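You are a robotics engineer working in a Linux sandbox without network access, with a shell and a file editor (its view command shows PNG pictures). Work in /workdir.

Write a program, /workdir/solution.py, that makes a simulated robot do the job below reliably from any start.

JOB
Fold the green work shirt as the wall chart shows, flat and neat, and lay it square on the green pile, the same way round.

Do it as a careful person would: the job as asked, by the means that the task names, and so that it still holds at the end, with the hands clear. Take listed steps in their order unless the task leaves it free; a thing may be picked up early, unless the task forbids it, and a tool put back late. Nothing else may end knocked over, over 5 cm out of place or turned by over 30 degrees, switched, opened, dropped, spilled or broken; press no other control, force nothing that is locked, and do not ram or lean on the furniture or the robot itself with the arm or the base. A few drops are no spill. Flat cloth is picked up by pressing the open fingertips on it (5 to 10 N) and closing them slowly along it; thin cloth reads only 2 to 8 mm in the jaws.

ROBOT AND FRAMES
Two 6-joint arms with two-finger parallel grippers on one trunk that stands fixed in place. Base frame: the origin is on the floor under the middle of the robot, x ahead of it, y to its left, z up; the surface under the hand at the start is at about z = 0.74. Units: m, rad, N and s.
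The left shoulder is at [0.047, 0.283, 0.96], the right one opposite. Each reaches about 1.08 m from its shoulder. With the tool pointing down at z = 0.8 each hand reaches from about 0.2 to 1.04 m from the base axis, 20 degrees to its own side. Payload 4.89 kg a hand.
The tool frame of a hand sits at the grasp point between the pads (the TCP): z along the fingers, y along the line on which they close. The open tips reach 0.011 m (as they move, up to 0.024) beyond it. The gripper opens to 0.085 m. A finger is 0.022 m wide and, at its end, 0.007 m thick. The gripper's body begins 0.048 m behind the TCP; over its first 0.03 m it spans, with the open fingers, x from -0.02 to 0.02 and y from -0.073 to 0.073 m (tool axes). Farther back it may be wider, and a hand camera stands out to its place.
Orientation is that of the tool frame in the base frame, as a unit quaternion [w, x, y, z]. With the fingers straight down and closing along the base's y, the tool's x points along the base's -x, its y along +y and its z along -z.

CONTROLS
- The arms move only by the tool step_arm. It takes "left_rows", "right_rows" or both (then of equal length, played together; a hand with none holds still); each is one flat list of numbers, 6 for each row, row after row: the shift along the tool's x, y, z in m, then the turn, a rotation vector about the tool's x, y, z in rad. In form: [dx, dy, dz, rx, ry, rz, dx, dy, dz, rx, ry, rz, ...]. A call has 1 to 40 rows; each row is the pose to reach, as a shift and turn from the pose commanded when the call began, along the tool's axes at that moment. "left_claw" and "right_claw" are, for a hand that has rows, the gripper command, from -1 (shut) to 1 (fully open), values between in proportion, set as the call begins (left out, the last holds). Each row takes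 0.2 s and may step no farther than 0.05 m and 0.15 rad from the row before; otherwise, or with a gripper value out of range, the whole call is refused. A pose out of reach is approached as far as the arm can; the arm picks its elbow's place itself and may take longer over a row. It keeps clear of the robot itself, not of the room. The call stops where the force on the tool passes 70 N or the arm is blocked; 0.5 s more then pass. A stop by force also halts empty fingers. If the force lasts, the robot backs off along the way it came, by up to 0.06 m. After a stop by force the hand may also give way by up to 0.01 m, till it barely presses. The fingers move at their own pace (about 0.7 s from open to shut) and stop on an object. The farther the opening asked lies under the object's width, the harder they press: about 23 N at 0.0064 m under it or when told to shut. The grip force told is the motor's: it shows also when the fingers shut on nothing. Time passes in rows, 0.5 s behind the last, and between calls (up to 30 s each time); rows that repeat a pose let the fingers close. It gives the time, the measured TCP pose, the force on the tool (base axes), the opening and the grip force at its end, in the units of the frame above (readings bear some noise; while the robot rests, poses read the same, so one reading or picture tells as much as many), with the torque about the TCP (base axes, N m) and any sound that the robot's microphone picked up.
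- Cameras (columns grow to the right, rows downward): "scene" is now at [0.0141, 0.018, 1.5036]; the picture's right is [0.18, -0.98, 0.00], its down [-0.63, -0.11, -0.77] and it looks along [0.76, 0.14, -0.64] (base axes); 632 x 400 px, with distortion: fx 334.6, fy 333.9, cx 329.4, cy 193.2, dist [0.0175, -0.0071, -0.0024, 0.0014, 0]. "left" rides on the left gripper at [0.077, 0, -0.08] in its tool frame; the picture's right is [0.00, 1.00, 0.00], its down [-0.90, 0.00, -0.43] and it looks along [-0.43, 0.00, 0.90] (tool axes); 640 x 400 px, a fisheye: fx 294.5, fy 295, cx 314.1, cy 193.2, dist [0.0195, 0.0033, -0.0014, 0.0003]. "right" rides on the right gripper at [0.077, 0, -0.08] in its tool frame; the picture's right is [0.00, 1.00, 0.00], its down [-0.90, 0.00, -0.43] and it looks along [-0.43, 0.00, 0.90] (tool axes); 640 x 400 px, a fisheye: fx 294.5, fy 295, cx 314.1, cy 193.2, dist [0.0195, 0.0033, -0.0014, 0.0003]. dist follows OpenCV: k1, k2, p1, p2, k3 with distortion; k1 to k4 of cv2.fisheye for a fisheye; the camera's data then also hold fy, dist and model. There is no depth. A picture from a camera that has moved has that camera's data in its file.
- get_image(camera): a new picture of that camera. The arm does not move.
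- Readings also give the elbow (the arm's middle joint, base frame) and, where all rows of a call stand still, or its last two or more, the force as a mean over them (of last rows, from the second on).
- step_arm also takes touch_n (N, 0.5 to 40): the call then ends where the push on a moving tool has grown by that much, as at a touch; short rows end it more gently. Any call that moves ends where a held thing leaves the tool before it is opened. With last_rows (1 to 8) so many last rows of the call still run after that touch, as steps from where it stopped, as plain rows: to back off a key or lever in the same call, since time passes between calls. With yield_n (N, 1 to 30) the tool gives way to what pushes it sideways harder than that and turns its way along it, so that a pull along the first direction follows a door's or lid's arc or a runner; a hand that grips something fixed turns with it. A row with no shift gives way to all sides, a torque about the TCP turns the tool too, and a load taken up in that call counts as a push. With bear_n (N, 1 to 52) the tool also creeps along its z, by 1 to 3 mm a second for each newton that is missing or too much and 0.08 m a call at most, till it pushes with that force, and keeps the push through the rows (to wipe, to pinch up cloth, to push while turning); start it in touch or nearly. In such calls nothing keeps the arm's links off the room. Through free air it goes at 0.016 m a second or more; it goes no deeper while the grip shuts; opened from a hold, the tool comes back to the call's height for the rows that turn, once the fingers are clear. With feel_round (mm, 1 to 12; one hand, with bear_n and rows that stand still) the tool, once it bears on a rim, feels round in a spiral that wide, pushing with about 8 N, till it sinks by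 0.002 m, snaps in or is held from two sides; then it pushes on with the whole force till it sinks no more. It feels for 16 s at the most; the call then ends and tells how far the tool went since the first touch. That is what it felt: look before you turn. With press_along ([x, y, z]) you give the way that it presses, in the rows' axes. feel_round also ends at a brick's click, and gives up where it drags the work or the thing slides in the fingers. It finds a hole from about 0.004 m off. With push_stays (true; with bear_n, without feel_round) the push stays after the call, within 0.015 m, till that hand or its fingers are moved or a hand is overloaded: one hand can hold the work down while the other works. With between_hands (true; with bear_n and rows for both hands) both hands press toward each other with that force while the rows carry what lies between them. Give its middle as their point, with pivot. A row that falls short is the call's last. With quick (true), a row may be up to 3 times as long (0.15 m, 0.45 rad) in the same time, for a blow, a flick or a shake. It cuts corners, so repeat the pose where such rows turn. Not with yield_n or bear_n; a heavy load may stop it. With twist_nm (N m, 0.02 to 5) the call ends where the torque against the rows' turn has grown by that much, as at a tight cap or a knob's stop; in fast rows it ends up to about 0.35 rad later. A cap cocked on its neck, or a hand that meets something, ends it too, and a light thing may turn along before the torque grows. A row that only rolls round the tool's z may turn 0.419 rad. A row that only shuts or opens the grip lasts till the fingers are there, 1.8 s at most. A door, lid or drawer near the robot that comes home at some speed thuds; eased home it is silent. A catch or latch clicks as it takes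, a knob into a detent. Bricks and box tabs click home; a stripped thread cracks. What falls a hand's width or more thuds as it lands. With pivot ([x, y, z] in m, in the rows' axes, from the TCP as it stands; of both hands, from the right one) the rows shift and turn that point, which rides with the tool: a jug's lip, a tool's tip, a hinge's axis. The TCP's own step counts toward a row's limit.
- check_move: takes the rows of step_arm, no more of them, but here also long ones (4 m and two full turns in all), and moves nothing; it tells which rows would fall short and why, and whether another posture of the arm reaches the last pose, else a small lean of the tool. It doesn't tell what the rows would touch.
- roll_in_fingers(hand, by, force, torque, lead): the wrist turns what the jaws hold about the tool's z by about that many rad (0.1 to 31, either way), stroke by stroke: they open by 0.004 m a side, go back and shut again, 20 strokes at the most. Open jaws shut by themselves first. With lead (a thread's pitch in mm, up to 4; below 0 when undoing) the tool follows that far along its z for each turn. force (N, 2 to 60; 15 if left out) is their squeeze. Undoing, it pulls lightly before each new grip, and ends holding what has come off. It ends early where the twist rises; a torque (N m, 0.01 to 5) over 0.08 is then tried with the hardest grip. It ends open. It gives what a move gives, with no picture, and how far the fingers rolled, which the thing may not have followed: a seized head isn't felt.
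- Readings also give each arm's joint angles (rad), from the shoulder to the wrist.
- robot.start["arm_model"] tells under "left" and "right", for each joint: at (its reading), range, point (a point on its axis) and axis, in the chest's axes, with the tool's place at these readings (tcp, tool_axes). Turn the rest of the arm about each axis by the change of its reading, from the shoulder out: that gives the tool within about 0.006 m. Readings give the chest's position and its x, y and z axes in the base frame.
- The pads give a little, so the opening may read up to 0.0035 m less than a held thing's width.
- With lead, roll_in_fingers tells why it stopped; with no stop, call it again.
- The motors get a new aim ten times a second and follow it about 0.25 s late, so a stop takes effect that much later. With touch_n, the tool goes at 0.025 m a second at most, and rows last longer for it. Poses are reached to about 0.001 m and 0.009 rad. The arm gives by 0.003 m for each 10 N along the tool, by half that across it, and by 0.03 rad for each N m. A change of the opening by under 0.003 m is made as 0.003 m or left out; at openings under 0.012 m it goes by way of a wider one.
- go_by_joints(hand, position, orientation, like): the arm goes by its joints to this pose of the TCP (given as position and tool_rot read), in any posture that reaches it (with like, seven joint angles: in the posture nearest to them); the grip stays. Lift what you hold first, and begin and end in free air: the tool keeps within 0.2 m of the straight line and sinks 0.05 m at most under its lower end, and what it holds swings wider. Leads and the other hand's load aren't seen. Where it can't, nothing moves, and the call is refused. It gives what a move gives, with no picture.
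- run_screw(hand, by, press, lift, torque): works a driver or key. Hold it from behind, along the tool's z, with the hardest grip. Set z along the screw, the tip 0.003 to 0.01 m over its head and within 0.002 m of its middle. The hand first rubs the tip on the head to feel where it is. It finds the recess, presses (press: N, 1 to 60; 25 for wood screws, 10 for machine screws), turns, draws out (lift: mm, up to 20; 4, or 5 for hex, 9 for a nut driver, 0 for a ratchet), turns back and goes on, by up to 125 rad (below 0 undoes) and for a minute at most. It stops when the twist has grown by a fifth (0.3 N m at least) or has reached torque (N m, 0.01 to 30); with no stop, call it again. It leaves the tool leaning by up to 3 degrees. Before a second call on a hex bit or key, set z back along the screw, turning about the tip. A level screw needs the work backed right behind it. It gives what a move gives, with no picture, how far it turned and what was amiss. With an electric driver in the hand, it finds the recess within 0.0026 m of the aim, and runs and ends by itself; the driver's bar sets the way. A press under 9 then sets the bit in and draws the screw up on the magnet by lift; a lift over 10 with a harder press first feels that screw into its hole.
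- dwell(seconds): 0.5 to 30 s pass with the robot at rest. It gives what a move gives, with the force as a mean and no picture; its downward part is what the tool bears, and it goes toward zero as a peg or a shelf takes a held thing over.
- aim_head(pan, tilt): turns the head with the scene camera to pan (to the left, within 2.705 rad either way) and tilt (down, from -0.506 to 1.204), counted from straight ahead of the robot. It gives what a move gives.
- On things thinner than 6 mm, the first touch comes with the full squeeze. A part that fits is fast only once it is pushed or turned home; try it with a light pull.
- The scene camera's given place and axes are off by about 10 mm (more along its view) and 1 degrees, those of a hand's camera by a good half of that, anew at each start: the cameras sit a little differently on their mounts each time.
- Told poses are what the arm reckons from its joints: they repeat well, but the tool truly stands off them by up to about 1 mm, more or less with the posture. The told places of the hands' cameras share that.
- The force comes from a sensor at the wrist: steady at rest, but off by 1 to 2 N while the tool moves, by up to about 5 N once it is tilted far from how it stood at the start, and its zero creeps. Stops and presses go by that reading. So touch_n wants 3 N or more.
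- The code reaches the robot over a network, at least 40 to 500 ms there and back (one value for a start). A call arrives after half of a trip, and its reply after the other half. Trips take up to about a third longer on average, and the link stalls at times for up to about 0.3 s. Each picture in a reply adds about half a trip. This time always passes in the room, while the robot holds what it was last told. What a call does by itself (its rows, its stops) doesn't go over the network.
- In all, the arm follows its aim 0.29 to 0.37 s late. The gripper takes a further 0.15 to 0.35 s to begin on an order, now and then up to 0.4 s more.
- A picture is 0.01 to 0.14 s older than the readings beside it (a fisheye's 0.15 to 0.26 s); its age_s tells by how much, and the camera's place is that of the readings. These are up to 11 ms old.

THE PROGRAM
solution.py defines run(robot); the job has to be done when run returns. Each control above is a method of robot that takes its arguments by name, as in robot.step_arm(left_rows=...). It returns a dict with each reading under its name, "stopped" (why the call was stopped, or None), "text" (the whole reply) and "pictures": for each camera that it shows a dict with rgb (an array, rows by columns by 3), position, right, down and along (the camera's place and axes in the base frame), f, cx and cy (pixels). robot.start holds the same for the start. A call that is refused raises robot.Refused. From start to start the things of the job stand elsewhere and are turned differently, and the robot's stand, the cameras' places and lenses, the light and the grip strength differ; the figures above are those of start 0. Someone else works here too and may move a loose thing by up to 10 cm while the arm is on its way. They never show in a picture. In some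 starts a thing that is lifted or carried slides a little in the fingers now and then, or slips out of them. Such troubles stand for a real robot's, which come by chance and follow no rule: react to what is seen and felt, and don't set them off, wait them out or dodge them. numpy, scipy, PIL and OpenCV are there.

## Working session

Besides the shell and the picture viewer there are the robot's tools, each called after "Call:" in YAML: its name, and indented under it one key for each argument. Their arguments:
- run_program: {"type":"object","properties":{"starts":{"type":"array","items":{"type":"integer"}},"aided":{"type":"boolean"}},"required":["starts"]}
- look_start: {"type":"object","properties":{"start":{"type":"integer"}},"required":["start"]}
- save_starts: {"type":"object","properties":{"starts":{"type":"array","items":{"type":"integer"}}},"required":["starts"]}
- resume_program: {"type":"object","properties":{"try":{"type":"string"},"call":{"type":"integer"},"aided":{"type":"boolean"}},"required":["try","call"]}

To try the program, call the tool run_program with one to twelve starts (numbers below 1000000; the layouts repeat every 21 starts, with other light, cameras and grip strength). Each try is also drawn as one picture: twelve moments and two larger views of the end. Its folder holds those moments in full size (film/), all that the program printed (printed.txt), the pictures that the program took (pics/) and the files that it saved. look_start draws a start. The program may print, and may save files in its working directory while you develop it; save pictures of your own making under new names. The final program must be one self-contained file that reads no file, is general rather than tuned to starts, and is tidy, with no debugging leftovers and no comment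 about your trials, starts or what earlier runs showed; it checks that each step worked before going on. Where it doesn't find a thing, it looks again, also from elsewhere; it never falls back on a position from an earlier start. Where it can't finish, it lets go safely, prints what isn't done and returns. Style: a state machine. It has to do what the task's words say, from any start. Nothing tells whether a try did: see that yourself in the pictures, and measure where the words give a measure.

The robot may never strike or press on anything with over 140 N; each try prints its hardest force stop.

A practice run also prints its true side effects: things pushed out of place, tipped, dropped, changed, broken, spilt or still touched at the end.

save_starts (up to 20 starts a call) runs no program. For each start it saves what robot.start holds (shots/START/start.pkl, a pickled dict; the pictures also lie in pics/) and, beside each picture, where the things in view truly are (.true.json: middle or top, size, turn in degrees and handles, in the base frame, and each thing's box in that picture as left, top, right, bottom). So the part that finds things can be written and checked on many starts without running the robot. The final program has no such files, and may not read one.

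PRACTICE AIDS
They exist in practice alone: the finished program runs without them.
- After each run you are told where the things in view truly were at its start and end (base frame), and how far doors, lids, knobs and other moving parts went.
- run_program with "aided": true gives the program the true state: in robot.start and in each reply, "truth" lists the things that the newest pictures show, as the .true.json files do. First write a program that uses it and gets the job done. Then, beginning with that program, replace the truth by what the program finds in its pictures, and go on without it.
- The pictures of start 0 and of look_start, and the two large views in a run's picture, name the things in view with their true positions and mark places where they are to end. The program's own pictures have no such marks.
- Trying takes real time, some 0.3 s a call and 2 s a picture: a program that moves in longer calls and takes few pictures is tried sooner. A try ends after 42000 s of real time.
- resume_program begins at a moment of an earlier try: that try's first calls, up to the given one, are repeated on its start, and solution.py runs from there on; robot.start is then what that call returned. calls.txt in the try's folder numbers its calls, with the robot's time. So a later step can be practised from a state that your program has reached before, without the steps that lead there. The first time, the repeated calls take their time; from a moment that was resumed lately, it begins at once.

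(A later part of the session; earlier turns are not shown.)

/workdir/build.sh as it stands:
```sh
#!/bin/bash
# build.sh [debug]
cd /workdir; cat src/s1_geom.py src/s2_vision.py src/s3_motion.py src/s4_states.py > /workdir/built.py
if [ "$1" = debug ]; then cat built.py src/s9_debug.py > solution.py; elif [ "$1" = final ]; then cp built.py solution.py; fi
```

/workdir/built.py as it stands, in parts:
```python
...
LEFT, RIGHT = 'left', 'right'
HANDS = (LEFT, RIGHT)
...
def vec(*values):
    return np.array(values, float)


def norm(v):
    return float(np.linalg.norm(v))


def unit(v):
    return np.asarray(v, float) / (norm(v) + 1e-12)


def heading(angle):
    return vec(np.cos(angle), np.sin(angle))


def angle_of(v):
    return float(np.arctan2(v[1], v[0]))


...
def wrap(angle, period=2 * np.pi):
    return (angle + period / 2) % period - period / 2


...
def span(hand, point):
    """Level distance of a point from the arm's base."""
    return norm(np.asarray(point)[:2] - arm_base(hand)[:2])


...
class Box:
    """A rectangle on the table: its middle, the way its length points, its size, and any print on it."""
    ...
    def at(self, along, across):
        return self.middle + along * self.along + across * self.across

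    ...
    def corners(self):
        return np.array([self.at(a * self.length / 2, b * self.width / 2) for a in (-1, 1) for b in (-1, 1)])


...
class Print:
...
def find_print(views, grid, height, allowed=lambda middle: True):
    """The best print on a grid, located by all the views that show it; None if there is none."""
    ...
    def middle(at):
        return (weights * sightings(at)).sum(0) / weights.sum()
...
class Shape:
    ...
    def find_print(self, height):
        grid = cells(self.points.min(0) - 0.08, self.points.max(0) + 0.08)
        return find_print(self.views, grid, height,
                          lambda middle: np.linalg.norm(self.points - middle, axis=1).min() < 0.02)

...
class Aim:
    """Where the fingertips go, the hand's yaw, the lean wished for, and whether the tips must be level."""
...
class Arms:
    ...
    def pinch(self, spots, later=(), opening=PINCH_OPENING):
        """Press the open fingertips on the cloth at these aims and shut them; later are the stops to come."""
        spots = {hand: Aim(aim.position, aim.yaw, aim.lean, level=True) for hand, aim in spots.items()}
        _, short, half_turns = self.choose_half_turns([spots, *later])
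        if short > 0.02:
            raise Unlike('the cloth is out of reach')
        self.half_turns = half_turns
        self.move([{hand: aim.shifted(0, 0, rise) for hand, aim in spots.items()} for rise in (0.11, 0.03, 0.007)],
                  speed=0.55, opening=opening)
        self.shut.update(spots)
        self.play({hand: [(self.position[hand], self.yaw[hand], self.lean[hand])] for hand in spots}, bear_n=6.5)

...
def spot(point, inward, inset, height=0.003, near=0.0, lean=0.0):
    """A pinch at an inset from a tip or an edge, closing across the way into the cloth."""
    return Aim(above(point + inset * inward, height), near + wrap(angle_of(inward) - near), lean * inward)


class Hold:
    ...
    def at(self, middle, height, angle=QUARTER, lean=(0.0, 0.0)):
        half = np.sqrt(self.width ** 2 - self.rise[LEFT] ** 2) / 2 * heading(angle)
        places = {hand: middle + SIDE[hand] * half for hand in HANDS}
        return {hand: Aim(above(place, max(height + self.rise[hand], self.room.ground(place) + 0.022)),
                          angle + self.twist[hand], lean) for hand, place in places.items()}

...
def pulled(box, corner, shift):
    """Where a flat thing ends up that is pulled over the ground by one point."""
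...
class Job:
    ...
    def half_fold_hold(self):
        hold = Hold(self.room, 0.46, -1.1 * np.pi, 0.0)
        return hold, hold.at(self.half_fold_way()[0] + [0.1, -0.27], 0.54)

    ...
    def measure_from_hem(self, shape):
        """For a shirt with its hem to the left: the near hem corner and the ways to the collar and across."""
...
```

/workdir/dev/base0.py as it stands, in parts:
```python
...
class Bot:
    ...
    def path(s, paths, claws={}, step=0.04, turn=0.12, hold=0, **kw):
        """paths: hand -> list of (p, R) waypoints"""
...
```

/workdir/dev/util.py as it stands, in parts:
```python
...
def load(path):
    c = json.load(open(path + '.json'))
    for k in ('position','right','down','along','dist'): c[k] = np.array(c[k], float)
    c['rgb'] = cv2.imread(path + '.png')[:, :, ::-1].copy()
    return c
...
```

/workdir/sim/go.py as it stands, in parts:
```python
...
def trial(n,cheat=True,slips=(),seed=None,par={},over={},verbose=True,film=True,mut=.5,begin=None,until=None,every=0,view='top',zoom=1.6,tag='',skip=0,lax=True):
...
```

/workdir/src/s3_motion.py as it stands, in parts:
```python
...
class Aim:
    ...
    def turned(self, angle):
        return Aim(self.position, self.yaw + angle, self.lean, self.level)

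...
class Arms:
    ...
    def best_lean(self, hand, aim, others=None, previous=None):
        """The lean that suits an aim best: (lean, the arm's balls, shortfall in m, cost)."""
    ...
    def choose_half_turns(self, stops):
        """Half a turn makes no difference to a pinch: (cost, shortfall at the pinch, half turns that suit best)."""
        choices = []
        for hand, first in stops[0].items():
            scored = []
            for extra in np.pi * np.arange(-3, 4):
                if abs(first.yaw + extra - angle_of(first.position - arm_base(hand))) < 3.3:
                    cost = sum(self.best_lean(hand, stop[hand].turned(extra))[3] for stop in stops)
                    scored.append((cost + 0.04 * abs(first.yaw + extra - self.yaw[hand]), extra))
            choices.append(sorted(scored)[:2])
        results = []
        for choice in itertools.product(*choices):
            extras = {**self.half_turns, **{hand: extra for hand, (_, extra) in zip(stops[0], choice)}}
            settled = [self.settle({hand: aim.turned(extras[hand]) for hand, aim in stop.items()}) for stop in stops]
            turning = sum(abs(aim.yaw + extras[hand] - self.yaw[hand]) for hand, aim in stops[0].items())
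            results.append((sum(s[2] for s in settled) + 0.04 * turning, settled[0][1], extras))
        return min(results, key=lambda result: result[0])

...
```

```bash
cd /workdir; cat sim/world.py; ls runs runs/005_start0 runs/005_start0/*/ | head -70
```

```text
import sys,json,pickle,os,numpy as np,cv2
from cloth import *
exec(open('/workdir/src/s1_geom.py').read())
exec(open('/workdir/dev/vis0.py').read())
def rays(c,W,H):
    u,v=np.meshgrid(np.arange(W),np.arange(H)); x,y=(u-c['cx'])/c['f'],(v-c['cy'])/c['fy']; k=c['dist']
    if c['model']=='fisheye':
        r=np.hypot(x,y)+1e-9; t=r.copy()
        for _ in range(4): t=r/(1+t*t*(k[0]+t*t*(k[1]+t*t*(k[2]+t*t*k[3]))))
        return np.dstack([x/r*np.sin(t),y/r*np.sin(t),np.cos(t)]).astype('f4')
    p=cv2.undistortPoints(np.dstack([x,y]).reshape(-1,1,2),np.eye(3),np.array(k)).reshape(H,W,2); d=np.dstack([p,x*0+1])
    return (d/np.linalg.norm(d,axis=2,keepdims=True)).astype('f4')
def tube(a,b,r,n=8):
    a,b=np.array(a,float),np.array(b,float); d=unit(b-a); e=unit(np.cross(d,[.31,.17,.9])); g=np.cross(d,e); L=norm(b-a); m=max(2,int(L/.06)+1)
    prof=[(-r,0),(-.7*r,.7*r)]+[(L*k/(m-1),r) for k in range(m)]+[(L+.7*r,.7*r),(L+r,0)]; an=np.arange(n)*2*np.pi/n
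    P=np.vstack([a+d*t+q*(np.outer(np.cos(an),e)+np.outer(np.sin(an),g)) for t,q in prof])
    return P,np.array([t for i in range(len(prof)-1) for j in range(n) for t in([i*n+j,i*n+(j+1)%n,i*n+n+j],[i*n+(j+1)%n,i*n+n+(j+1)%n,i*n+n+j])])
def slab(c,R,hs,st=.03):
    P=[];T=[];o=0
    for ax in range(3):
        i,j=(ax+1)%3,(ax+2)%3; a,b=[np.linspace(-hs[k],hs[k],int(2*hs[k]/st)+2) for k in(i,j)]
        for sg in(-1,1):
            q=np.zeros((len(a),len(b),3)); q[...,ax]=sg*hs[ax]; q[...,i]=a[:,None]; q[...,j]=b; k=np.arange(len(a)*len(b)).reshape(len(a),-1)+o
            T+=[np.stack([k[:-1,:-1],k[1:,:-1],k[1:,1:]],-1).reshape(-1,3),np.stack([k[:-1,:-1],k[1:,1:],k[:-1,1:]],-1).reshape(-1,3)]; P.append(q.reshape(-1,3)); o+=k.size
    return np.vstack(P)@R.T+c,np.vstack(T)
COL=np.array([[0,0,0],[72,104,78],[72,104,78],[35,33,33],[200,200,200],[90,130,205],[200,60,55],[230,230,225],[60,60,70],[42,62,45]],'f4')
def shade(P,T):
    N=np.zeros_like(P); fn=np.cross(P[T[:,1]]-P[T[:,0]],P[T[:,2]]-P[T[:,0]])
    for k in range(3): np.add.at(N,T[:,k],fn)
    return .5+.55*abs(N@unit([-.35,.45,.8]))/(np.linalg.norm(N,axis=1)+1e-12)
HEAP={}
def heap(par,seed):
    fn='/tmp/heapq_%s_%d.npy'%('_'.join('%s%g'%k for k in sorted(par.items())),seed)
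    if not os.path.exists(fn):
        rg=np.random.RandomState(seed); c=Cloth(**par); c.x[:,2]=.745; c.set_boxes([([0,0,.64],[2,2,.1],0,.5)]); k=c.at(rg.uniform(.01,.05)*(1 if seed<100 else -1),rg.uniform(.50,.54)); c.w[k]=0
        for v,T in(((0,0,.5),1.3),((0,0,0),1),((0,0,-.2),2.2),((.11,rg.uniform(-.02,.02),-.1),1.7)):
            c.v[k,:3]=v
            for _ in range(round(T/.02)): c.frame()
        c.w[k]=1
        for _ in range(60): c.frame()
        x=c.x.copy(); x[:,:2]-=(x[:,:2].max(0)+x[:,:2].min(0))/2; np.save(fn,x)
    return np.load(fn)
class Sim:
    class Refused(Exception): pass
    def __init__(s,n,out=None,seed=None,par={},bias=1.,mut=.5):
        seed=n if seed is None else seed; s.rg=rg=np.random.RandomState(seed); s.out=out; s.t=0; s.warn=[]; s.film=[]; s.ncall=0; s.slips=[]; s.taut=-1; s.cheating=False
        st=pickle.load(open(f'/workdir/shots/{n%21}/start.pkl','rb')); T={}
        for cam in('scene','left','right'): T.update({t['name']:t for t in json.load(open(f'/workdir/shots/{n%21}/pics/000_{cam}.true.json'))['things'] if t['name'] not in T or t['centre'][2]>T[t['name']]['centre'][2]})
        T.setdefault('folded green shirt',{1:dict(centre=[.705,-.725],yaw=-92),6:dict(centre=[.657,-.5],yaw=-100)}.get(n%21))
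        cl=T['red clamp']['centre']; s.xf,s.yp=cl[0]-.26,cl[1]-.021; s.yw=s.yp-1.054; p=T['folded green shirt']; s.pile=(vec(*p['centre'][:2]),np.radians(p['yaw']+90)); s.mut=mut
        s.parts=[(vec(s.xf+a,s.yp+b,.75),r,k) for a,b,r,k in((.26,.021,.018,6),(.14,.021,.016,7),(.08,.091,.024,7),(.195,.091,.022,8),(.32,.091,.018,7))]; s.rub=np.zeros(5)
        s.par={'Lb':.014,'mu':.35,'th':.004,'h':.02375,**par}; s.c=c=Cloth(**s.par); sh=T['green work shirt']; a=angle_of(vec(*sh['neck'][:2])-sh['centre'][:2])
        c.x[:,:3]=heap(s.par,seed%7+(100 if seed>=1000 else 0))[:,:3]@turn([0,0,a]).T+[*sh['centre'][:2],0]; s.boxes(); s.quiet=99
        s.cams={k:{q:v for q,v in st['pictures'][k].items() if q!='rgb'} for k in st['pictures']}; s.ray={}
        s.err={k:(rg.randn(3)*.0035*bias*(1.7 if k=='scene' else 1),turn(rg.randn(3)*.006*bias*(1.7 if k=='scene' else 1))) for k in s.cams}
        s.head=st['head pan, tilt']; s.cmd={h:(vec(*st[h+'_position']),tool_frame(0.)) for h in HANDS}; s.f1=dict(s.cmd); s.pose=dict(s.cmd)
        s.wid={h:.085 for h in HANDS}; s.goal=dict(s.wid); s.gt={h:0 for h in HANDS}; s.grip={h:None for h in HANDS}; s.minw={h:0 for h in HANDS}; s.lost=False
        s.wood=cv2.GaussianBlur(rg.randn(1500,1500).astype('f4'),(0,0),5,sigmaY=1.5)*.35+1; s.pilemesh=None
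        s.start=s.reply(pictures={k:s.picture(k) for k in s.cams})
    def boxes(s):
        s.c.set_boxes([([s.xf+.5,0,.70],[.5,2,.04],0,s.mut),([*s.pile[0],.73],[.172,.14,.049],s.pile[1],.6),([s.xf+1,0,1],[.2,2,1],0,.3),([.5,s.yw-.2,1],[1,.2,1],0,.3),([-.13,0,.4],[.3,.6,.4],0,.3)]+[(p-[0,0,.02],[r,r,.03],0,.4) for p,r,k in s.parts])
    def say(s,m):
        if not any(w.split(' @')[0]==m.split(' @')[0] for w in s.warn[-6:]): s.warn.append('%s @%.1f'%(m,s.t))
    def ground(s,p):
        d=(p[:2]-s.pile[0])@turn([0,0,s.pile[1]])[:2,:2]
        return .779 if abs(d[0])<.175 and abs(d[1])<.143 else .74 if p[0]>s.xf else 0
    def press(s,h,pose=None):
        p,R=pose or s.pose[h]; F=0
        for sg in(-1,1):
            t=p+R@[0,sg*(s.wid[h]/2+.003),.024-.013*(s.wid[h]/.085)**2]; g=s.ground(t)
            if t[2]<g+.04 and not s.grip[h]:
                k=(np.hypot(*(s.c.x[:,:2]-t[:2]).T)<.015)&(s.c.x[:,2]<g+.16); lay=[]
                for u in s.c.uv[k]:
                    if all(norm(u-v)>.032 for v in lay): lay.append(u)
                g+=min(len(lay)*.0028,.02)
            F=max(F,(g-t[2])/.0003)
        return F
    def close(s,h):
        p,R=s.pose[h]; c=s.c; a=s.wid[h]/2+.003; tip=p+R@[0,0,.024-.013*(s.wid[h]/.085)**2]; F=s.press(h)
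        if F>1:
            ey=unit(R[:,1]*[1,1,0]); ex=np.cross(ey,[0,0,-1]); Q=np.c_[ex,ey,[0,0,1]]; tip[2]=s.ground(tip); l=(c.x[:,:3]-tip)@Q
            k=np.where((abs(l[:,0])<.0145)&(abs(l[:,1])<a*.7)&(l[:,2]<.13)&(l[:,2]>-.004)&(c.w>0))[0]
            if not len(k): k=np.where((np.hypot(l[:,0],l[:,1])<.021)&(l[:,2]<.13)&(l[:,2]>-.004)&(c.w>0))[0]
            if len(k):
                l=l[k]; l[:,2]=np.minimum(l[:,2],.012+.3*(l[:,2]-.012)); s.grip[h]=dict(k=k,l=l,a=a,Q=R.T@Q,o=R.T@(tip-p),x0=(c.x[k,:3]-p)@R); c.w[k]=0
                s.minw[h]=min(.0015+.0005*len(k),.02)
    def tick(s):
        c=s.c; busy=False; s.t+=.02
        for h in HANDS:
            for src,dst in((s.cmd,s.f1),(s.f1,s.pose)):
                (p,R),(p0,R0)=src[h],dst[h]
                if norm(p-p0)>2e-5 or abs(R-R0).max()>1e-4: dst[h]=(p0+(p-p0)*.24,R0@turn(turn_between(R0,R)*.24)); busy|=bool(s.grip[h])
            if s.t>s.gt[h]:
                w=s.wid[h]; g=max(s.goal[h],s.minw[h])
                if s.goal[h]<.01 and w>.012 and not s.grip[h] and s.gt[h]>=0: s.close(h); s.gt[h]=-1; g=s.minw[h]
                s.wid[h]=w+np.clip(g-w,-.0016,.0024); busy|=w!=s.wid[h] and bool(s.grip[h])
                if s.grip[h] and s.goal[h]>.012 and s.wid[h]>s.minw[h]+.006: s.drop(h)
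            G=s.grip[h]
            if G and s.slips and s.t>s.slips[0] and s.pose[h][0][2]>.85: s.slips.pop(0); s.drop(h); s.lost=True; s.say('SLIP'); G=None
            if G and 'fixed' in G: p,R=s.pose[h]; c.v[G['k'],:3]=np.clip((p+G['fixed']@R.T-c.x[G['k'],:3])/.02,-1.5,1.5)
            elif G:
                u=np.clip((s.wid[h]-s.minw[h])/(2*G['a']-.006-s.minw[h]),0,1); cs=.13+.87*u; sn=np.sqrt(1-cs*cs); l=G['l']; y=np.clip(l[:,1]/G['a'],-1,1)
                q=np.c_[l[:,0],l[:,1]*cs+np.clip(y*3,-1,1)*l[:,2]*sn*.7,(1-abs(y))*G['a']*sn+l[:,2]*(cs+.3*sn)]@G['Q'].T+G['o']; q=q+(G['x0']-q)*max(0,4*u-3)
                p,R=s.pose[h]; c.v[G['k'],:3]=(p+q@R.T-c.x[G['k'],:3])/.02
        if all(s.grip.values()) and not s.cheating:
            a,b=[s.grip[h]['k'] for h in HANDS]; D=np.linalg.norm(c.uv[a][:,None]-c.uv[b],axis=2); ua,ub=c.uv[a].mean(0),c.uv[b].mean(0)
            for pit in(vec(.2375,.4),vec(-.2375,.4)):
                if (ua[1]-.4)*(ub[1]-.4)<0 and (ua[0]+(ub[0]-ua[0])*(.4-ua[1])/(ub[1]-ua[1]))/pit[0]>1: D=D+norm(ua-pit)+norm(ub-pit)-norm(ua-ub)
            ex=(np.linalg.norm(c.x[a][:,None,:3]-c.x[b][:,:3],axis=2)-D).max(); s.taut=ex
            if ex>.025: s.say('overstretch %d'%(ex*100))
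            if ex>.05: s.drop(RIGHT); s.lost=True
        if busy: s.quiet=0
        if s.quiet<25:
            c.imp[:]=0; c.near=.13 if all(s.grip.values()) and min(s.pose[h][0][2] for h in HANDS)>1.4 else c.h*1.05; c.frame(); v=np.linalg.norm(c.v,axis=1); s.quiet=s.quiet+1 if v.mean()<.012 and np.percentile(v,98)<.05 else 0
            s.rub+=np.hypot(*c.imp[15::3,:2].T)*.02
    def pull(s):
        return float(np.clip(1.2+330*(s.taut+.004),0,60)) if all(s.grip.values()) else 0.
    def drop(s,h): s.c.w[s.grip[h]['k']]=1; s.grip[h]=None; s.minw[h]=0; s.quiet=0
    def idle(s,T):
        for _ in range(round(T/.02)): s.tick()
    def shape(s,h,pose=None):
        p,R=pose or s.pose[h]; return [x[0] for x in arm_shape(h,p+FINGERTIP*R[:,2],R[None])]
    def check(s):
        B={}
        for h in HANDS:
            b,d,sw,roll=s.shape(h,s.cmd[h]); B[h]=b; r=BALL_RADII-.004
            if d>.815: s.say(f'{h} REACH')
            if abs(sw)>.97: s.say(f'{h} wrist singular')
            if abs(roll)>3.05: s.say(f'{h} ROLL limit')
            if (b[:-1,2]-r[:-1]<[s.ground(q) for q in b[:-1]]).any(): s.say(f'{h} HITS table/pile')
            if (b[:,0]+r>s.xf+.8).any() or (b[:,1]-r<s.yw).any(): s.say(f'{h} HITS wall')
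            if ((b[:,1]+r>s.yp+.18)&(b[:,0]+r>s.xf+.42)&(b[:,0]-r<s.xf+.62)&(b[:,2]-r<.96)).any(): s.say(f'{h} HITS sign')
            if ((b[:,0]-r<.17)&(b[:,2]-r<.8)).any(): s.say(f'{h} HITS platform')
            for p,q,k in s.parts:
                if (np.linalg.norm(b-p,axis=1)<r+q).any() or norm(s.cmd[h][0]-p-[0,0,.015])<q+.02: s.say(f'{h} HITS part')
        if (np.linalg.norm(B[LEFT][:,None]-B[RIGHT],axis=2)-r-r[:,None]).min()<0: s.say('ARMS COLLIDE')
    def step_arm(s,quick=False,bear_n=None,touch_n=None,press_along=None,**k):
        rows={h:np.reshape(k[h+'_rows'],(-1,6)) for h in HANDS if h+'_rows' in k}; m=3 if quick else 1; n=len(next(iter(rows.values()))); assert 1<=n<=40 and not(quick and bear_n)
        for r in rows.values():
            q=np.vstack([np.zeros(6),r]); assert len(r)==n and np.linalg.norm(np.diff(q[:,:3],axis=0),axis=1).max()<=.05*m+1e-9,'shift'
            assert all(norm(turn_between(turn(a[3:]),turn(b[3:])))<=.15*m+1e-9 for a,b in zip(q,q[1:])),'turn'
        s.idle(.2); s.lost=False; s.ncall+=1; o=dict(s.cmd); stop=None
        if bear_n:
            for _ in range(150):
                go=[h for h in rows if abs(s.press(h,s.cmd[h])-bear_n)>1]
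                if not go: break
                for h in go:
                    p,R=s.cmd[h]; s.cmd[h]=(p+R@(vec(0,0,1) if press_along is None else vec(*press_along))*(.0004 if s.press(h,s.cmd[h])<bear_n else -.0004),R)
                s.tick()
            s.idle(.2); o=dict(s.cmd)
        for h in rows:
            if h+'_claw' in k:
                g=(k[h+'_claw']+1)*.0425
                if g!=s.goal[h]: s.goal[h]=g; s.gt[h]=s.t+.3
        for i in range(n):
            a=dict(s.cmd); b={h:(o[h][0]+o[h][1]@r[i,:3],o[h][1]@turn(r[i,3:])) for h,r in rows.items()}; rv={h:turn_between(a[h][1],b[h][1]) for h in rows}
            N=max(10,int(max(norm(b[h][0]-a[h][0]) for h in rows)/.0005)) if touch_n else 10
            for j in range(1,N+1):
                for h in rows: s.cmd[h]=(a[h][0]+(b[h][0]-a[h][0])*j/N,a[h][1]@turn(rv[h]*j/N))
                s.tick()
                if touch_n and (max(s.press(h,s.cmd[h]) for h in rows)>touch_n or s.pull()>touch_n-1.5): stop='touch'; break
            if i==0 and not any(r[0].any() and abs(r[0]).max()>1e-6 for r in rows.values()) and any(h+'_claw' in k for h in rows):
                while any(abs(s.wid[h]-max(s.goal[h],s.minw[h]))>1e-6 for h in rows): s.tick()
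            s.check()
            for h in rows:
                if s.press(h)>30: s.say(f'{h} presses hard')
            if s.lost: stop='the held thing left the tool'
            if stop: break
        s.idle(.7); return s.reply(stopped=stop)
    def check_move(s,**k): return s.reply()
    def dwell(s,seconds): s.idle(seconds+.4); return s.reply()
    def aim_head(s,pan,tilt): s.head=[pan,tilt]; s.idle(1.2); return s.reply()
    def get_image(s,camera): s.idle(.24); p=s.picture(camera); s.idle(.26); return s.reply(pictures={camera:p})
    def reply(s,**k):
        r={'stopped':None,'time':s.t,'head pan, tilt':s.head,'pictures':{},'text':'',**k}
        for h in HANDS:
            p,R=s.pose[h]; q=Rotation.from_matrix(R).as_quat(); F=s.press(h)
            r.update({h+'_position':list((p+[0,0,min(F,30)*.0003]).round(4)),h+'_tool_rot':list(q[[3,0,1,2]].round(3)),h+'_gripper_width':round(s.wid[h],4),h+'_finger_force':20.*(s.goal[h]<.01),h+'_wrist_force':list(vec(0,0,F-(.8 if s.grip[h] else 0))+s.pull()*unit(s.pose[OTHER[h]][0]-p))})
        return r
    def meshes(s,arms=True):
        c=s.c; M=[(c.x[:,:3].astype(float),c.T,1,c.uv)]
        if s.pilemesh is None:
            k=((abs(c.uv[:,0])<.152)&(c.uv[:,1]>.297))[c.T].all(1); uv=np.clip(c.uv,[-.14,.315],[.14,1]); R=turn([0,0,s.pile[1]])
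            s.pilemesh=[(np.c_[uv[:,1]-.495,-uv[:,0],uv[:,0]*0+.779]@R.T+[*s.pile[0],0],c.T[k],2,uv),(*slab(vec(*s.pile[0],.758)-R[:,0]*.022,R,[.156,.139,.018]),9,None),(*slab(vec(*s.pile[0],.75)-R[:,0]*.02,R,[.16,.143,.009]),9,None),(*slab(vec(s.xf+.205,s.yp+.4,.741),np.eye(3),[.17,.245,.001]),5,None),(*slab(vec(s.xf+.47,s.yp+.39,.845),turn([0,.35,0]),[.002,.2,.11]),7,None),(*slab(vec(-.03,0,.79),np.eye(3),[.2,.6,.01],.08),8,None)]+[(*slab(p,np.eye(3),[r*.8,r,.01]),k,None) for p,r,k in s.parts]
        M+=s.pilemesh
        for h in HANDS if arms else():
            b=s.shape(h)[0]; p,R=s.pose[h]; w=s.wid[h]/2; e=.024-.013*(w/.0425)**2
            M+=[(*tube(b[i],b[j],r),k,None) for i,j,r,k in((0,2,.055,4),(2,3,.06,5),(3,7,.04,4),(7,9,.04,5),(9,10,.04,8),(10,12,.036,8))]+[(*slab(p-R[:,2]*.085,R,[.018,.04,.035],.02),3,None)]
            for g in(-1,1): M+=[(*slab(p+R@[0,g*(w+.0035),e-.022],R,[.011,.0035,.022],.012),3,None),(*tube(p+R@[0,g*(w+.018),e-.048],p+R@[0,g*.04,-.085],.012),3,None)]
        return M
    def render(s,c,W,H,arms=True,debug=False):
        key=(c['f'],W)
        if key not in s.ray: s.ray[key]=rays(c,W,H)
        D=s.ray[key]@np.array([c['right'],c['down'],c['along']],'f4'); o=c['position'].astype('f4'); zb=np.full((H,W),9,'f4'); im=np.zeros((H,W,3),'f4')+[74,70,57]
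        for ax,val,col in((0,s.xf+.8,[165,155,142]),(1,s.yw,[150,142,130]),(2,.74,None)):
            t=(val-o[ax])/(D[...,ax]+1e-9); X,Y=o[0]+t*D[...,0],o[1]+t*D[...,1]; k=(t>0)&(t<zb)
            if col is None: k&=(X>s.xf)&(Y<s.yp+.85); col=(cv2.remap(s.wood,(Y*500+750).astype('f4'),(X*500).astype('f4'),1)[k][:,None]*np.array([170,139,106],'f4'))
            zb[k]=t[k]; im[k]=col
        out=np.zeros((H,W,4),'f4'); Ps=[];As=[];Ts=[];n=0
        for P,T,k,uv in s.meshes(arms): Ps.append(P); Ts.append(T+n); n+=len(P); As.append(np.c_[P[:,:2]*0 if uv is None else uv,shade(P,T),np.full(len(P),k)])
        P=np.vstack(Ps); d=P-c['position']; r=np.linalg.norm(d,axis=1)
        if c['model']=='fisheye':
            x,y,z=d@c['right'],d@c['down'],d@c['along']; q=np.hypot(x,y)+1e-9; t=np.arctan2(q,z); k=c['dist']; g=t*(1+t*t*(k[0]+t*t*(k[1]+t*t*k[2])))/q; u,v=x*g*c['f']+c['cx'],y*g*c['fy']+c['cy']; r[t>1.5]=-1
        else: u,v=project(c,P); r[(u==-1)&(v==-1)]=-1
        T=np.ascontiguousarray(np.vstack(Ts),'i4'); raster(f4(np.c_[u,v,r]),f4(np.vstack(As)),T,T.size,zb,out,W,H)
        m=out[...,3]!=0; a=out[m]; k=np.round(abs(a[:,3])).astype(int); col=COL[k]; x,y=a[:,0],a[:,1]-.479; r=np.hypot(x,y); front=a[:,3]<0
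        col[((k==1)&front|(k==2))&(r<.052+.009*np.sin(12*np.arctan2(y,x)))&((r>.022)|(r<.009))]=[205,195,168]
        if debug: col[(k==1)&~front]=[70,120,150]; col[k==2]=[120,120,60]; col[(k==1)&((a[:,1]<.012)|(abs(abs(x)-.143)<.002))]*=1.6
        im[m]=col*a[:,2:3]
        if debug: e=cv2.dilate(zb,np.ones((3,3)))-zb; im[(e>.0028)&m&(e>.006*zb)]*=.55
        else:
            if c['model']=='fisheye': im[s.ray[key][...,2]<np.cos(1.13)]=0
            im=cv2.GaussianBlur(im,(0,0),.7)+s.rg.standard_normal((H,W,1))*2
        return np.clip(im,0,255).astype('u1')
    def picture(s,k):
        c=dict(s.cams[k])
        if k=='scene':
            a,t=s.head; R=turn([0,0,a]); c['position']=R@[.02,0,0]+[0,0,1.503]; A=np.array([[0,-1,0],[-np.sin(t),0,-np.cos(t)],[np.cos(t),0,-np.sin(t)]])@R.T
        else: p,R=s.pose[k]; c['position']=p+R@[.077,0,-.08]; A=np.array([[0,1,0],[-.9027,0,-.4302],[-.4302,0,.9027]])@R.T
        c['right'],c['down'],c['along']=A; t=dict(c); e,E=s.err[k]; t['position']=c['position']+e@A; t['right'],t['down'],t['along']=E@A
        c['rgb']=s.render(t,632 if k=='scene' else 640,400)
        if s.out and s.t>0 and os.environ.get('PICS'): cv2.imwrite('%s/%03d_%s.png'%(s.out,s.ncall,k),c['rgb'][...,::-1])
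        return c
    def snap(s,tag='',view='top',at=None,zoom=1.):
        g=vec(s.xf+.33,s.yp-.47,.74) if at is None else vec(*at)
        if view=='top': A=np.array([[0,-1,0],[-1,0,0],[0,0,-1.]]); d=2.5
        else: a,t={'front':(0,.25),'side':(-1.5,.12),'iso':(-.6,.55)}[view]; A=np.array([[0,-1,0],[-np.sin(t),0,-np.cos(t)],[np.cos(t),0,-np.sin(t)]])@turn([0,0,a]).T; d=2.5; g=g+[0,0,.3*(at is None)]
        im=s.render(dict(position=g-A[2]*d,right=A[0],down=A[1],along=A[2],f=1000.*zoom,fy=1000.*zoom,cx=230,cy=180,dist=np.zeros(5),model='radial'),460,360,False,True)
        for h in HANDS:
            p,R=s.pose[h]; q=[(x-g+A[2]*d)@A.T for x in(p+R[:,2]*.02,p-R[:,2]*.06,p-R[:,2]*.06+R[:,0]*.04)]; q=np.int32([x[:2]/x[2]*1000*zoom+[230,180] for x in q]); cv2.polylines(im,[q],False,(255,0,0) if h==LEFT else (255,0,255),2)
        cv2.putText(im,'%s %.0fs'%(tag,s.t),(4,16),0,.5,(255,255,0),1); s.film.append(im)
    def score(s):
        x=s.c.x; R=turn([0,0,s.pile[1]])[:2,:2]; uv=s.c.uv; a,b,n=s.c.at(0,.35),s.c.at(0,.6),s.c.at(0,.652); yaw=angle_of(x[b]-x[a]); q=(x[:,:2]-s.pile[0])@R
        ed=np.array([-.18-q[:,0].min(),q[:,0].max()-.18,-.143-q[:,1].min(),q[:,1].max()-.143])*1000; (_,wh,an)=cv2.minAreaRect(x[:,:2].copy()); hull=cv2.contourArea(cv2.convexHull(x[:,:2].copy()))
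        k=(abs(uv[:,0])<.1)&(uv[:,1]>.35); top=np.median(x[k,2]); up=x[k,2].mean()>x[(abs(uv[:,0])<.1)&(uv[:,1]<.27),2].mean()
        ok=up and abs(ed).max()<25 and abs(min(wh)-.286)<.025 and abs(max(wh)-.36)<.025 and abs(wrap(yaw-s.pile[1]))<.3 and x[:,2].max()-top<.019 and hull/wh[0]/wh[1]>.88
        return '%s up=%d size %.0fx%.0f fill %.2f edges(n,f,r,l) %s yaw %.1f collar %.0f bump %.0f t=%.0f rub %s'%('OK ' if ok else 'BAD',up,min(wh)*1000,max(wh)*1000,hull/wh[0]/wh[1],ed.round(),np.degrees(wrap(yaw-s.pile[1])),q[n,1]*1000,(x[:,2].max()-top)*1000,s.t,s.rub.max().round(3))
def sheet(ims,fn,cols=4):
    ims=list(ims)
    while len(ims)%cols: ims.append(ims[0]*0)
    cv2.imwrite(fn,np.vstack([np.hstack(ims[i:i+cols]) for i in range(0,len(ims),cols)])[...,::-1])
if __name__=='__main__':
    import time
    t=time.time(); s=Sim(10); print(time.time()-t,np.ptp(s.c.x,axis=0)); t=time.time(); s.picture('left'); print(time.time()-t)
    for v in('top','front','side','iso'): s.snap(v,v)
    sheet([cv2.resize(s.start['pictures'][k]['rgb'][::g,::g],(460,360)) for k,g in(('scene',1),('left',-1),('right',-1))]+s.film,'/workdir/pics/a.png')
runs:
003_start0
004_start13
004_start15
004_start3
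005_start0
005_start10
005_start13
005_start14
005_start15
005_start16
005_start19
005_start3
005_start4
005_start5
005_start6
005_start7

runs/005_start0:
calls.txt
film
film.png
log.txt
pics
printed.txt
solution.py

runs/005_start0/film/:
00_0s.png
01_5s.png
02_14s.png
03_14s.png
04_21s.png
05_27s.png
06_27s.png
07_34s.png
08_40s.png
09_40s.png
10_46s.png
11_46s.png

runs/005_start0/pics/:
000_left.json
000_left.png
000_right.json
000_right.png
000_scene.json
000_scene.png
003_left.json
003_left.png
010_right.json
010_right.png
016_scene.json
016_scene.png
021_left.json
021_left.png
```

```bash
cd /workdir/sim; cat > /tmp/d13.py <<'E'
import sys; sys.path.insert(0,'/workdir/sim')
from go import *
s,job,G=trial(13,until='lay_half_folded')
sh=job.shape; gear=sh.find_print(.025); print(gear.middle, gear.height, sh.middle, vars(job.room))
tip,inw=sh.tip(lambda p: np.linalg.norm(p-gear.middle,axis=1),.03); print(tip,inw)
E
python /tmp/d13.py; python - <<'E'
import json,glob
for n in range(21):
    for cam in ('scene','left','right'):
        T={t['name']:t for t in json.load(open(f'/workdir/shots/{n}/pics/000_{cam}.true.json'))['things']}
        if 'green work shirt' in T:
            t=T['green work shirt']; print(n,t['centre'],t['neck'],t['own_corners'][0]); break
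E
```

```text
   0.0 survey 
   7.8 take_heap 
take_heap: the cloth is out of reach
Not done: the shirt does not lie folded and square on the pile.
room [-0.    -0.01   0.02   0.005  0.175] pile [-0.01  -0.002] -0.002
13 take_heap 48..-119(146) 48..-142(92) 48..-238(131) 24..-360(218) 48..-238(140) len 324 top 106 wall 2 []
[0.76520026 0.1424753 ] 0.041999999999999996 [0.66422879 0.04296524] {'front': 0.28999996185302734, 'back': 1.0799996757507324, 'wall': -0.6500005531311035, 'left': 0.38862231373786926, 'right': -0.31137765592093547, 'tall': 0.5586223411560058, 'pile': <Box object at 0x7f968772a450>}
[ 0.57718717 -0.07750112] [0.60088541 0.79933518]
0 [0.707, 0.034, 0.781] [0.844, 0.06, 0.749] [0.564, 0.043, 0.742]
1 [0.713, -0.326, 0.781] [0.853, -0.333, 0.749] [0.576, -0.284, 0.742]
2 [0.659, -0.344, 0.781] [0.795, -0.38, 0.749] [0.534, -0.275, 0.742]
3 [0.698, -0.039, 0.781] [0.837, -0.061, 0.749] [0.567, 0.018, 0.742]
4 [0.615, 0.085, 0.781] [0.755, 0.082, 0.749] [0.477, 0.123, 0.742]
5 [0.572, 0.045, 0.781] [0.712, 0.054, 0.749] [0.432, 0.072, 0.742]
6 [0.642, -0.005, 0.781] [0.782, -0.019, 0.749] [0.508, 0.044, 0.742]
7 [0.591, 0.063, 0.781] [0.716, -0.001, 0.749] [0.484, 0.157, 0.742]
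8 [0.468, 0.032, 0.781] [0.593, -0.033, 0.749] [0.361, 0.126, 0.742]
9 [0.812, -0.308, 0.781] [0.944, -0.259, 0.749] [0.67, -0.324, 0.742]
10 [0.555, 0.058, 0.781] [0.691, 0.023, 0.749] [0.429, 0.125, 0.742]
11 [0.762, -0.218, 0.781] [0.902, -0.213, 0.749] [0.623, -0.189, 0.742]
12 [0.631, -0.244, 0.781] [0.769, -0.272, 0.749] [0.502, -0.183, 0.742]
13 [0.682, 0.033, 0.781] [0.814, 0.081, 0.749] [0.54, 0.018, 0.742]
14 [0.648, -0.079, 0.781] [0.788, -0.073, 0.749] [0.508, -0.049, 0.742]
15 [0.67, -0.039, 0.781] [0.81, -0.046, 0.749] [0.533, 0.003, 0.742]
16 [0.71, -0.102, 0.781] [0.85, -0.092, 0.749] [0.57, -0.077, 0.742]
17 [0.573, 0.043, 0.781] [0.712, 0.063, 0.749] [0.431, 0.058, 0.742]
18 [0.717, 0.029, 0.781] [0.853, -0.004, 0.749] [0.591, 0.096, 0.742]
19 [0.722, -0.098, 0.781] [0.862, -0.113, 0.749] [0.589, -0.048, 0.742]
20 [0.593, 0.003, 0.781] [0.72, -0.058, 0.749] [0.483, 0.094, 0.742]
```

```bash
cd /workdir; cat runs/005_start13/calls.txt | cut -c1-200 | head -40; head -c 2500 runs/005_start13/log.txt; cat runs/005_start13/printed.txt | head -30; cat dev/v1.py
```

```text
1 1.2 s aim_head
2 3.6 s step_arm
3 3.8 s get_image
4 5.9 s step_arm
5 9.7 s step_arm
6 12.9 s step_arm
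7 15.8 s step_arm
8 15.9 s get_image
9 18.8 s step_arm
10 25.4 s step_arm
11 28.2 s step_arm
start 1798422345.594670 t=0.0 wall=0 None 
   left [0.5533, 0.2439, 1.1027] F[0.0, 0.0, 0.0] w0.0853 ff0.0 
   right [0.6445, -0.3021, 1.1088] F[0.0, 0.0, 0.0] w0.0853 ff0.0
    {'name': 'green work shirt', 'centre': [0.682, 0.033, 0.781], 'corners': [[0.538, 0.015, 0.752], [0.708, -0.079, 0.771], [0.812, 0.088, 0.742], [0.651, 0.148, 0.751]], 'top_z': 0.881, 'own_corners': [[0.54, 0.018, 0.742], [0.675, 0.049, 0.741], [0.635, -0.073, 0.743], [0.587, 0.077, 0.741]], 'lies_open': 0.13, 'neck': [0.814, 0.081, 0.749]}
at t=5.9 wall=70 None 
   left [0.8018, 0.0751, 0.7707] F[0.3, 0.4, 8.9] w0.0305 ff1.6 
   right [0.5594, -0.2364, 1.0999] F[0.3, 0.2, 0.6] w0.0853 ff0.1
    {'name': 'green work shirt', 'centre': [0.685, 0.033, 0.779], 'corners': [[0.538, 0.014, 0.752], [0.709, -0.079, 0.77], [0.813, 0.087, 0.741], [0.651, 0.148, 0.751]], 'top_z': 0.88, 'own_corners': [[0.54, 0.018, 0.742], [0.675, 0.049, 0.741], [0.635, -0.073, 0.744], [0.587, 0.077, 0.741]], 'lies_open': 0.13, 'neck': [0.815, 0.079, 0.744]}
shut t=9.7 wall=342 None 
   left [0.8016, 0.0753, 0.7711] F[1.9, 1.0, 6.2] w0.0045 ff43.3 
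   right [0.5595, -0.2364, 1.0999] F[-0.1, 0.1, 0.7] w0.0853 ff0.0
    {'name': 'green work shirt', 'centre': [0.684, 0.033, 0.779], 'corners': [[0.538, 0.014, 0.752], [0.716, -0.077, 0.769], [0.812, 0.086, 0.741], [0.651, 0.148, 0.751]], 'top_z': 0.88, 'own_corners': [[0.54, 0.018, 0.742], [0.675, 0.049, 0.741], [0.635, -0.073, 0.744], [0.587, 0.077, 0.741]], 'lies_open': 0.13, 'neck': [0.814, 0.078, 0.744]}
lifted t=12.9 wall=518 None 
   left [0.5916, -0.063, 1.4486] F[-2.4, 0.7, -2.9] w0.004 ff43.6 
   right [0.5596, -0.2364, 1.0999] F[-0.2, 0.1, 0.5] w0.0853 ff0.0
    {'name': 'green work shirt', 'centre': [0.58, -0.071, 1.185], 'corners': [[0.518, -0.131, 0.939], [0.686, -0.144, 1.196], [0.688, -0.038, 1.357], [0.502, 0.004, 1.174]], 'top_z': 1.442, 'own_corners': [[0.6, -0.048, 0.868], [0.608, -0.094, 0.874], [0.593, -0.038, 1.134], [0.572, 0.001, 1.109]], 'lies_open': 0.07, 'neck': [0.629, -0.066, 1.356]}
tail t=15.8 wall=654 None 
   left [0.5895, 0.2343, 1.1206] F[-1.9, -0.6, -2.4] w0.004 ff44.0 
   right [0.5599, -0.2359, 1.1] F[0.6, 0.0, 0.3] w0.0853 ff0.1
    {'name': 'green work shirt', 'centre': [0.569, 0.177, 0.877], 'corners': [[0.504, -0.044, 0.748], [0.59, -0.074, 0.745], [0.686, 0.273, 1.025], [0.528, 0.298, 0.805]], 'top_z': 1.114, 'own_corners': [[0.559, -0.04, 0.743], [0.579, -0.065, 0.741], [0.588, 0.194, 0.801], [0.557, 0.263, 0.772]], 'lieslost 2
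import sys,glob,json,time; sys.path.insert(0,'/workdir/dev')
from util import load,save
exec(open('/workdir/src/s1_geom.py').read()+open('/workdir/src/s2_vision.py').read())
def views_of(d,pat='*'):
    V=[];W={}
    for f in sorted(glob.glob(d+f'/pics/{pat}_left.png')+glob.glob(d+f'/pics/{pat}_right.png')):
        cam=f[:-4].split('_')[-1]; v=View(cam,load(f[:-4]),np.zeros(6),W.get(cam)); W[cam]=v.wood; v.name=f.split('/')[-1][:-4]; V.append(v)
    return V
PAL=np.array([[0,0,0],[200,140,70],[0,200,0],[255,255,255]],'u1')
if __name__=='__main__':
    ims=[]
    for n in (19,16,7,10):
        V=views_of(f'runs/005_start{n}')
        ims.append(np.hstack([cv2.resize(PAL[v.kinds][::-1,::-1],(384,240),interpolation=cv2.INTER_AREA) for v in V[:5]]))
        for sub in (V,V[:5],V[2:]):
            M={h:np.zeros(6) for h in HANDS}
            for v in sub: v.remount(M[v.camera])
            t=time.time(); ok=calibrate(sub,M); print(n,len(sub),ok,'%.1fs'%(time.time()-t),(M['left']*1000).round(1),(M['right']*1000).round(1))
    save('a',np.vstack(ims))
```

```bash
cd /workdir; python - <<'E'
p='src/s3_motion.py'; s=open(p).read()
s=s.replace("""                    cost = sum(self.best_lean(hand, stop[hand].turned(extra))[3] for stop in stops)
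""","""                    cost = weights @ [self.best_lean(hand, stop[hand].turned(extra))[3] for stop in stops]
""")
s=s.replace("""        choices = []
        for hand, first""","""        choices, weights = [], vec(4.0, *[1.0] * (len(stops) - 1))
        for hand, first""")
s=s.replace("results.append((sum(s[2] for s in settled) + 0.04","results.append((weights @ [s[2] for s in settled] + 0.04")
open(p,'w').write(s)
E
cd sim; cat > /tmp/d7.py <<'E'
import sys; sys.path.insert(0,'/workdir/sim')
from go import *
s,job,G=trial(7,begin='fold_hem_up',until='turn_over')
sh=job.shape; o,up,ac=job.measure_from_hem(sh); print(o,up,ac,vars(job.room))
cs=[G['spot'](sh.tip(lambda p:p@(sg*ac-up))[0],unit(up-sg*ac),.021,.005) for sg in(-1,1)]
for c in cs: c.level=True; print(c.position,c.yaw)
for g in (dict(zip(HANDS,cs)),dict(zip(HANDS,cs[::-1]))):
    print(job.arms.choose_half_turns([g]))
    for h in HANDS: print(h,job.arms.choose_half_turns([{h:g[h]}]))
E
python /tmp/d7.py; python go.py 13 until=take_second_corner
```

```text
  85.8 fold_hem_up -142..143(267) -142..166(270) -142..143(268) -142..119(238) -119..119(232) len 665 top 57
       UNLIKE the sides are not folded to width
 102.0 turn_over -142..95(207) -142..143(261) -142..143(273) -142..119(261) -142..119(255) len 356 top 71
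7 fold_hem_up -142..95(207) -142..143(261) -142..143(273) -142..119(261) -142..119(255) len 356 top 71 wall 2 ['ARMS COLLIDE @100.1', 'right ROLL limit @100.7']
[0.36405128 0.4424154 ] [-0.05460585 -0.99850799] [ 0.99850799 -0.05460585] {'front': 0.23999996483325958, 'back': 1.0299997234344482, 'wall': -0.5500006484985351, 'left': 0.4870225489139557, 'right': -0.23797736912643375, 'tall': 0.6570225167274475, 'pile': <Box object at 0x7fe72e7d8830>}
[0.38776605 0.42498544 0.745     ] -0.8400311906382569
[0.56748668 0.40660718 0.745     ] -2.4108275174331535
(np.float64(18.427113574515815), np.float64(0.014850061119408635), {'left': np.float64(0.0), 'right': np.float64(6.283185307179586)})
left (np.float64(0.4899999999999984), np.float64(0.0), {'left': np.float64(0.0), 'right': np.float64(6.283185307179586)})
right (np.float64(46.12499775810885), np.float64(0.05255917271170825), {'left': np.float64(0.0), 'right': np.float64(3.141592653589793)})
(np.float64(3.259226026227679), np.float64(0.0), {'left': np.float64(0.0), 'right': np.float64(0.0)})
left (np.float64(0.06283185307179587), np.float64(0.0), {'left': np.float64(0.0), 'right': np.float64(6.283185307179586)})
right (np.float64(32.98489357526635), np.float64(0.037097053017551535), {'left': np.float64(0.0), 'right': np.float64(3.141592653589793)})
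   0.0 survey 
   7.8 take_heap 
take_heap: the cloth is out of reach
Not done: the shirt does not lie folded and square on the pile.
room [-0.    -0.01   0.02   0.005  0.175] pile [-0.01  -0.002] -0.002
13 take_heap 48..-119(146) 48..-142(92) 48..-238(131) 24..-360(218) 48..-238(140) len 324 top 106 wall 1 []
```

```bash
cd /workdir/sim; cat >> /tmp/d13.py <<'E'
spot=G['spot']; away=unit(gear.middle-tip); rim=sh.tip(lambda p:p@away)[0]-gear.middle; chest=gear.middle+(rim/2 if norm(rim)<.08 else 0)
spots={LEFT: spot(tip, inw, 0.009, 0.006, near=-1.0),RIGHT: spot(chest, -away, 0.0, .01, near=2.0)}
print({h:(a.position,a.yaw) for h,a in spots.items()},job.arms.position,job.arms.yaw)
_,hang=job.half_fold_hold()
print(job.arms.choose_half_turns([spots,hang]))
for a in spots.values(): a.level=True
print(job.arms.choose_half_turns([spots,hang]))
print(job.arms.choose_half_turns([spots]))
E
python /tmp/d13.py | tail -4
```

```text
{'left': (array([ 0.58259513, -0.0703071 ,  0.746     ]), 0.9261879988918693), 'right': (array([0.76509987, 0.1618203 , 0.75      ]), 4.005174618591663)} {'left': array([0.6702    , 0.21634152, 1.279985  ]), 'right': array([ 0.6702    , -0.11984152,  1.279885  ])} {'left': -1.5707963267948966, 'right': 1.5707963267948966}
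(np.float64(1.6761536588910673), np.float64(0.0), {'left': np.float64(0.0), 'right': np.float64(-3.141592653589793)})
(np.float64(40.95055701250691), np.float64(0.04421053810393641), {'left': np.float64(0.0), 'right': np.float64(-3.141592653589793)})
(np.float64(40.73107255458364), np.float64(0.04421053810393978), {'left': np.float64(-3.141592653589793), 'right': np.float64(-3.141592653589793)})
```

```bash
cd /workdir; python - <<'E'
p='src/s3_motion.py'; s=open(p).read()
s=s.replace("""        spots = {hand: Aim(aim.position, aim.yaw, aim.lean, level=True) for hand, aim in spots.items()}
""","")
open(p,'w').write(s)
p='src/s4_states.py'; s=open(p).read()
s=s.replace("near + wrap(angle_of(inward) - near), lean * inward)","near + wrap(angle_of(inward) - near), lean * inward, level=True)")
open(p,'w').write(s)
E
./build.sh; cat > /tmp/l.py <<'E'
exec(open('/workdir/built.py').read())
L={1:(.39,.705,-.725,-2),2:(.29,.565,-.752,13),9:(.44,.771,-.797,3),11:(.39,.731,-.606,14),12:(.29,.611,-.627,-2),6:(.34,.657,-.5,-10),0:(.34,.68,-.424,-5)}
for n,(xf,x,y,a) in L.items():
    goal=Box((x,y),np.radians(a),.357,.286); corner=goal.at(goal.length/2-.02,.02-goal.width/2)
    print(n)
    for bearing in np.arange(.65,1.6,.15):
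        for length in np.arange(0,.6,.015):
            box=pulled(goal,corner,-length*heading(goal.angle-bearing))
            grips=[box.at(al,box.width/2-.02) for al in(box.length/2+.01,.02-box.length/2)]
            if max(span(LEFT,g) for g in grips)<1.055: break
        print('  b%.2f len %.3f dang %.0f overhang %.3f'%(bearing,length,np.degrees(box.angle-goal.angle),xf-box.corners()[:,0].min()),box.middle.round(3),[round(span(LEFT,g),2) for g in grips])
E
python /tmp/l.py
```

```text
1
  b0.65 len 0.285 dang -1 overhang 0.089 [ 0.486 -0.542] [1.05, 0.88]
  b0.80 len 0.255 dang 11 overhang 0.078 [ 0.511 -0.569] [1.04, 0.94]
  b0.95 len 0.225 dang 19 overhang 0.056 [ 0.547 -0.595] [1.05, 0.99]
  b1.10 len 0.225 dang 27 overhang 0.045 [ 0.568 -0.607] [1.04, 1.03]
  b1.25 len 0.585 dang 102 overhang -0.039 [ 0.6   -0.469] [0.82, 1.16]
  b1.40 len 0.585 dang 103 overhang -0.125 [ 0.689 -0.453] [0.85, 1.18]
  b1.55 len 0.585 dang 101 overhang -0.211 [ 0.77  -0.444] [0.89, 1.21]
2
  b0.65 len 0.195 dang -1 overhang 0.107 [ 0.388 -0.67 ] [1.05, 1.01]
  b0.80 len 0.165 dang 6 overhang 0.088 [ 0.418 -0.683] [1.05, 1.05]
  b0.95 len 0.585 dang 80 overhang 0.248 [ 0.193 -0.613] [0.85, 1.2]
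  b1.10 len 0.585 dang 96 overhang 0.177 [ 0.305 -0.577] [0.86, 1.2]
  b1.25 len 0.585 dang 102 overhang 0.097 [ 0.397 -0.532] [0.85, 1.18]
  b1.40 len 0.585 dang 103 overhang 0.018 [ 0.479 -0.493] [0.83, 1.17]
  b1.55 len 0.585 dang 101 overhang -0.062 [ 0.555 -0.464] [0.82, 1.17]
9
  b0.65 len 0.375 dang -2 overhang 0.158 [ 0.464 -0.582] [1.05, 0.92]
  b0.80 len 0.330 dang 17 overhang 0.154 [ 0.503 -0.626] [1.04, 1.02]
  b0.95 len 0.585 dang 80 overhang 0.175 [ 0.429 -0.596] [0.86, 1.18]
  b1.10 len 0.585 dang 96 overhang 0.063 [ 0.545 -0.58 ] [0.9, 1.24]
  b1.25 len 0.585 dang 102 overhang -0.020 [ 0.644 -0.551] [0.92, 1.26]
  b1.40 len 0.585 dang 103 overhang -0.105 [ 0.731 -0.527] [0.94, 1.28]
  b1.55 len 0.585 dang 101 overhang -0.190 [ 0.812 -0.512] [0.97, 1.3]
11
  b0.65 len 0.165 dang -0 overhang 0.017 [ 0.58  -0.539] [1.04, 0.94]
  b0.80 len 0.135 dang 5 overhang -0.005 [ 0.61  -0.551] [1.05, 0.97]
  b0.95 len 0.120 dang 9 overhang -0.020 [ 0.63  -0.557] [1.05, 1.0]
  b1.10 len 0.120 dang 13 overhang -0.025 [ 0.639 -0.557] [1.05, 1.01]
  b1.25 len 0.120 dang 16 overhang -0.035 [ 0.651 -0.559] [1.04, 1.03]
  b1.40 len 0.120 dang 19 overhang -0.049 [ 0.666 -0.561] [1.04, 1.05]
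  b1.55 len 0.585 dang 101 overhang -0.122 [ 0.716 -0.318] [0.77, 1.12]
12
  b0.65 len 0.150 dang -0 overhang -0.021 [ 0.496 -0.531] [1.05, 0.87]
  b0.80 len 0.135 dang 5 overhang -0.034 [ 0.51  -0.541] [1.04, 0.89]
  b0.95 len 0.120 dang 9 overhang -0.043 [ 0.527 -0.552] [1.05, 0.92]
  b1.10 len 0.120 dang 13 overhang -0.044 [ 0.536 -0.555] [1.04, 0.93]
  b1.25 len 0.120 dang 16 overhang -0.049 [ 0.547 -0.56 ] [1.04, 0.95]
  b1.40 len 0.120 dang 19 overhang -0.059 [ 0.561 -0.566] [1.04, 0.97]
  b1.55 len 0.120 dang 21 overhang -0.071 [ 0.576 -0.572] [1.04, 0.98]
6
  b0.65 len 0.105 dang -0 overhang -0.045 [ 0.586 -0.422] [1.05, 0.8]
  b0.80 len 0.105 dang 4 overhang -0.056 [ 0.589 -0.422] [1.04, 0.8]
  b0.95 len 0.090 dang 6 overhang -0.075 [ 0.603 -0.434] [1.05, 0.82]
  b1.10 len 0.090 dang 9 overhang -0.088 [ 0.609 -0.437] [1.04, 0.83]
  b1.25 len 0.090 dang 12 overhang -0.094 [ 0.617 -0.441] [1.04, 0.84]
  b1.40 len 0.090 dang 14 overhang -0.098 [ 0.626 -0.447] [1.04, 0.85]
  b1.55 len 0.090 dang 16 overhang -0.104 [ 0.636 -0.453] [1.05, 0.87]
0
  b0.65 len 0.060 dang -0 overhang -0.105 [ 0.636 -0.383] [1.04, 0.79]
  b0.80 len 0.045 dang 1 overhang -0.121 [ 0.648 -0.393] [1.05, 0.81]
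  b0.95 len 0.045 dang 3 overhang -0.127 [ 0.651 -0.393] [1.05, 0.81]
  b1.10 len 0.045 dang 4 overhang -0.133 [ 0.654 -0.393] [1.05, 0.82]
  b1.25 len 0.045 dang 5 overhang -0.138 [ 0.657 -0.395] [1.05, 0.82]
  b1.40 len 0.045 dang 7 overhang -0.139 [ 0.662 -0.397] [1.05, 0.83]
  b1.55 len 0.045 dang 8 overhang -0.142 [ 0.666 -0.4  ] [1.05, 0.83]
```

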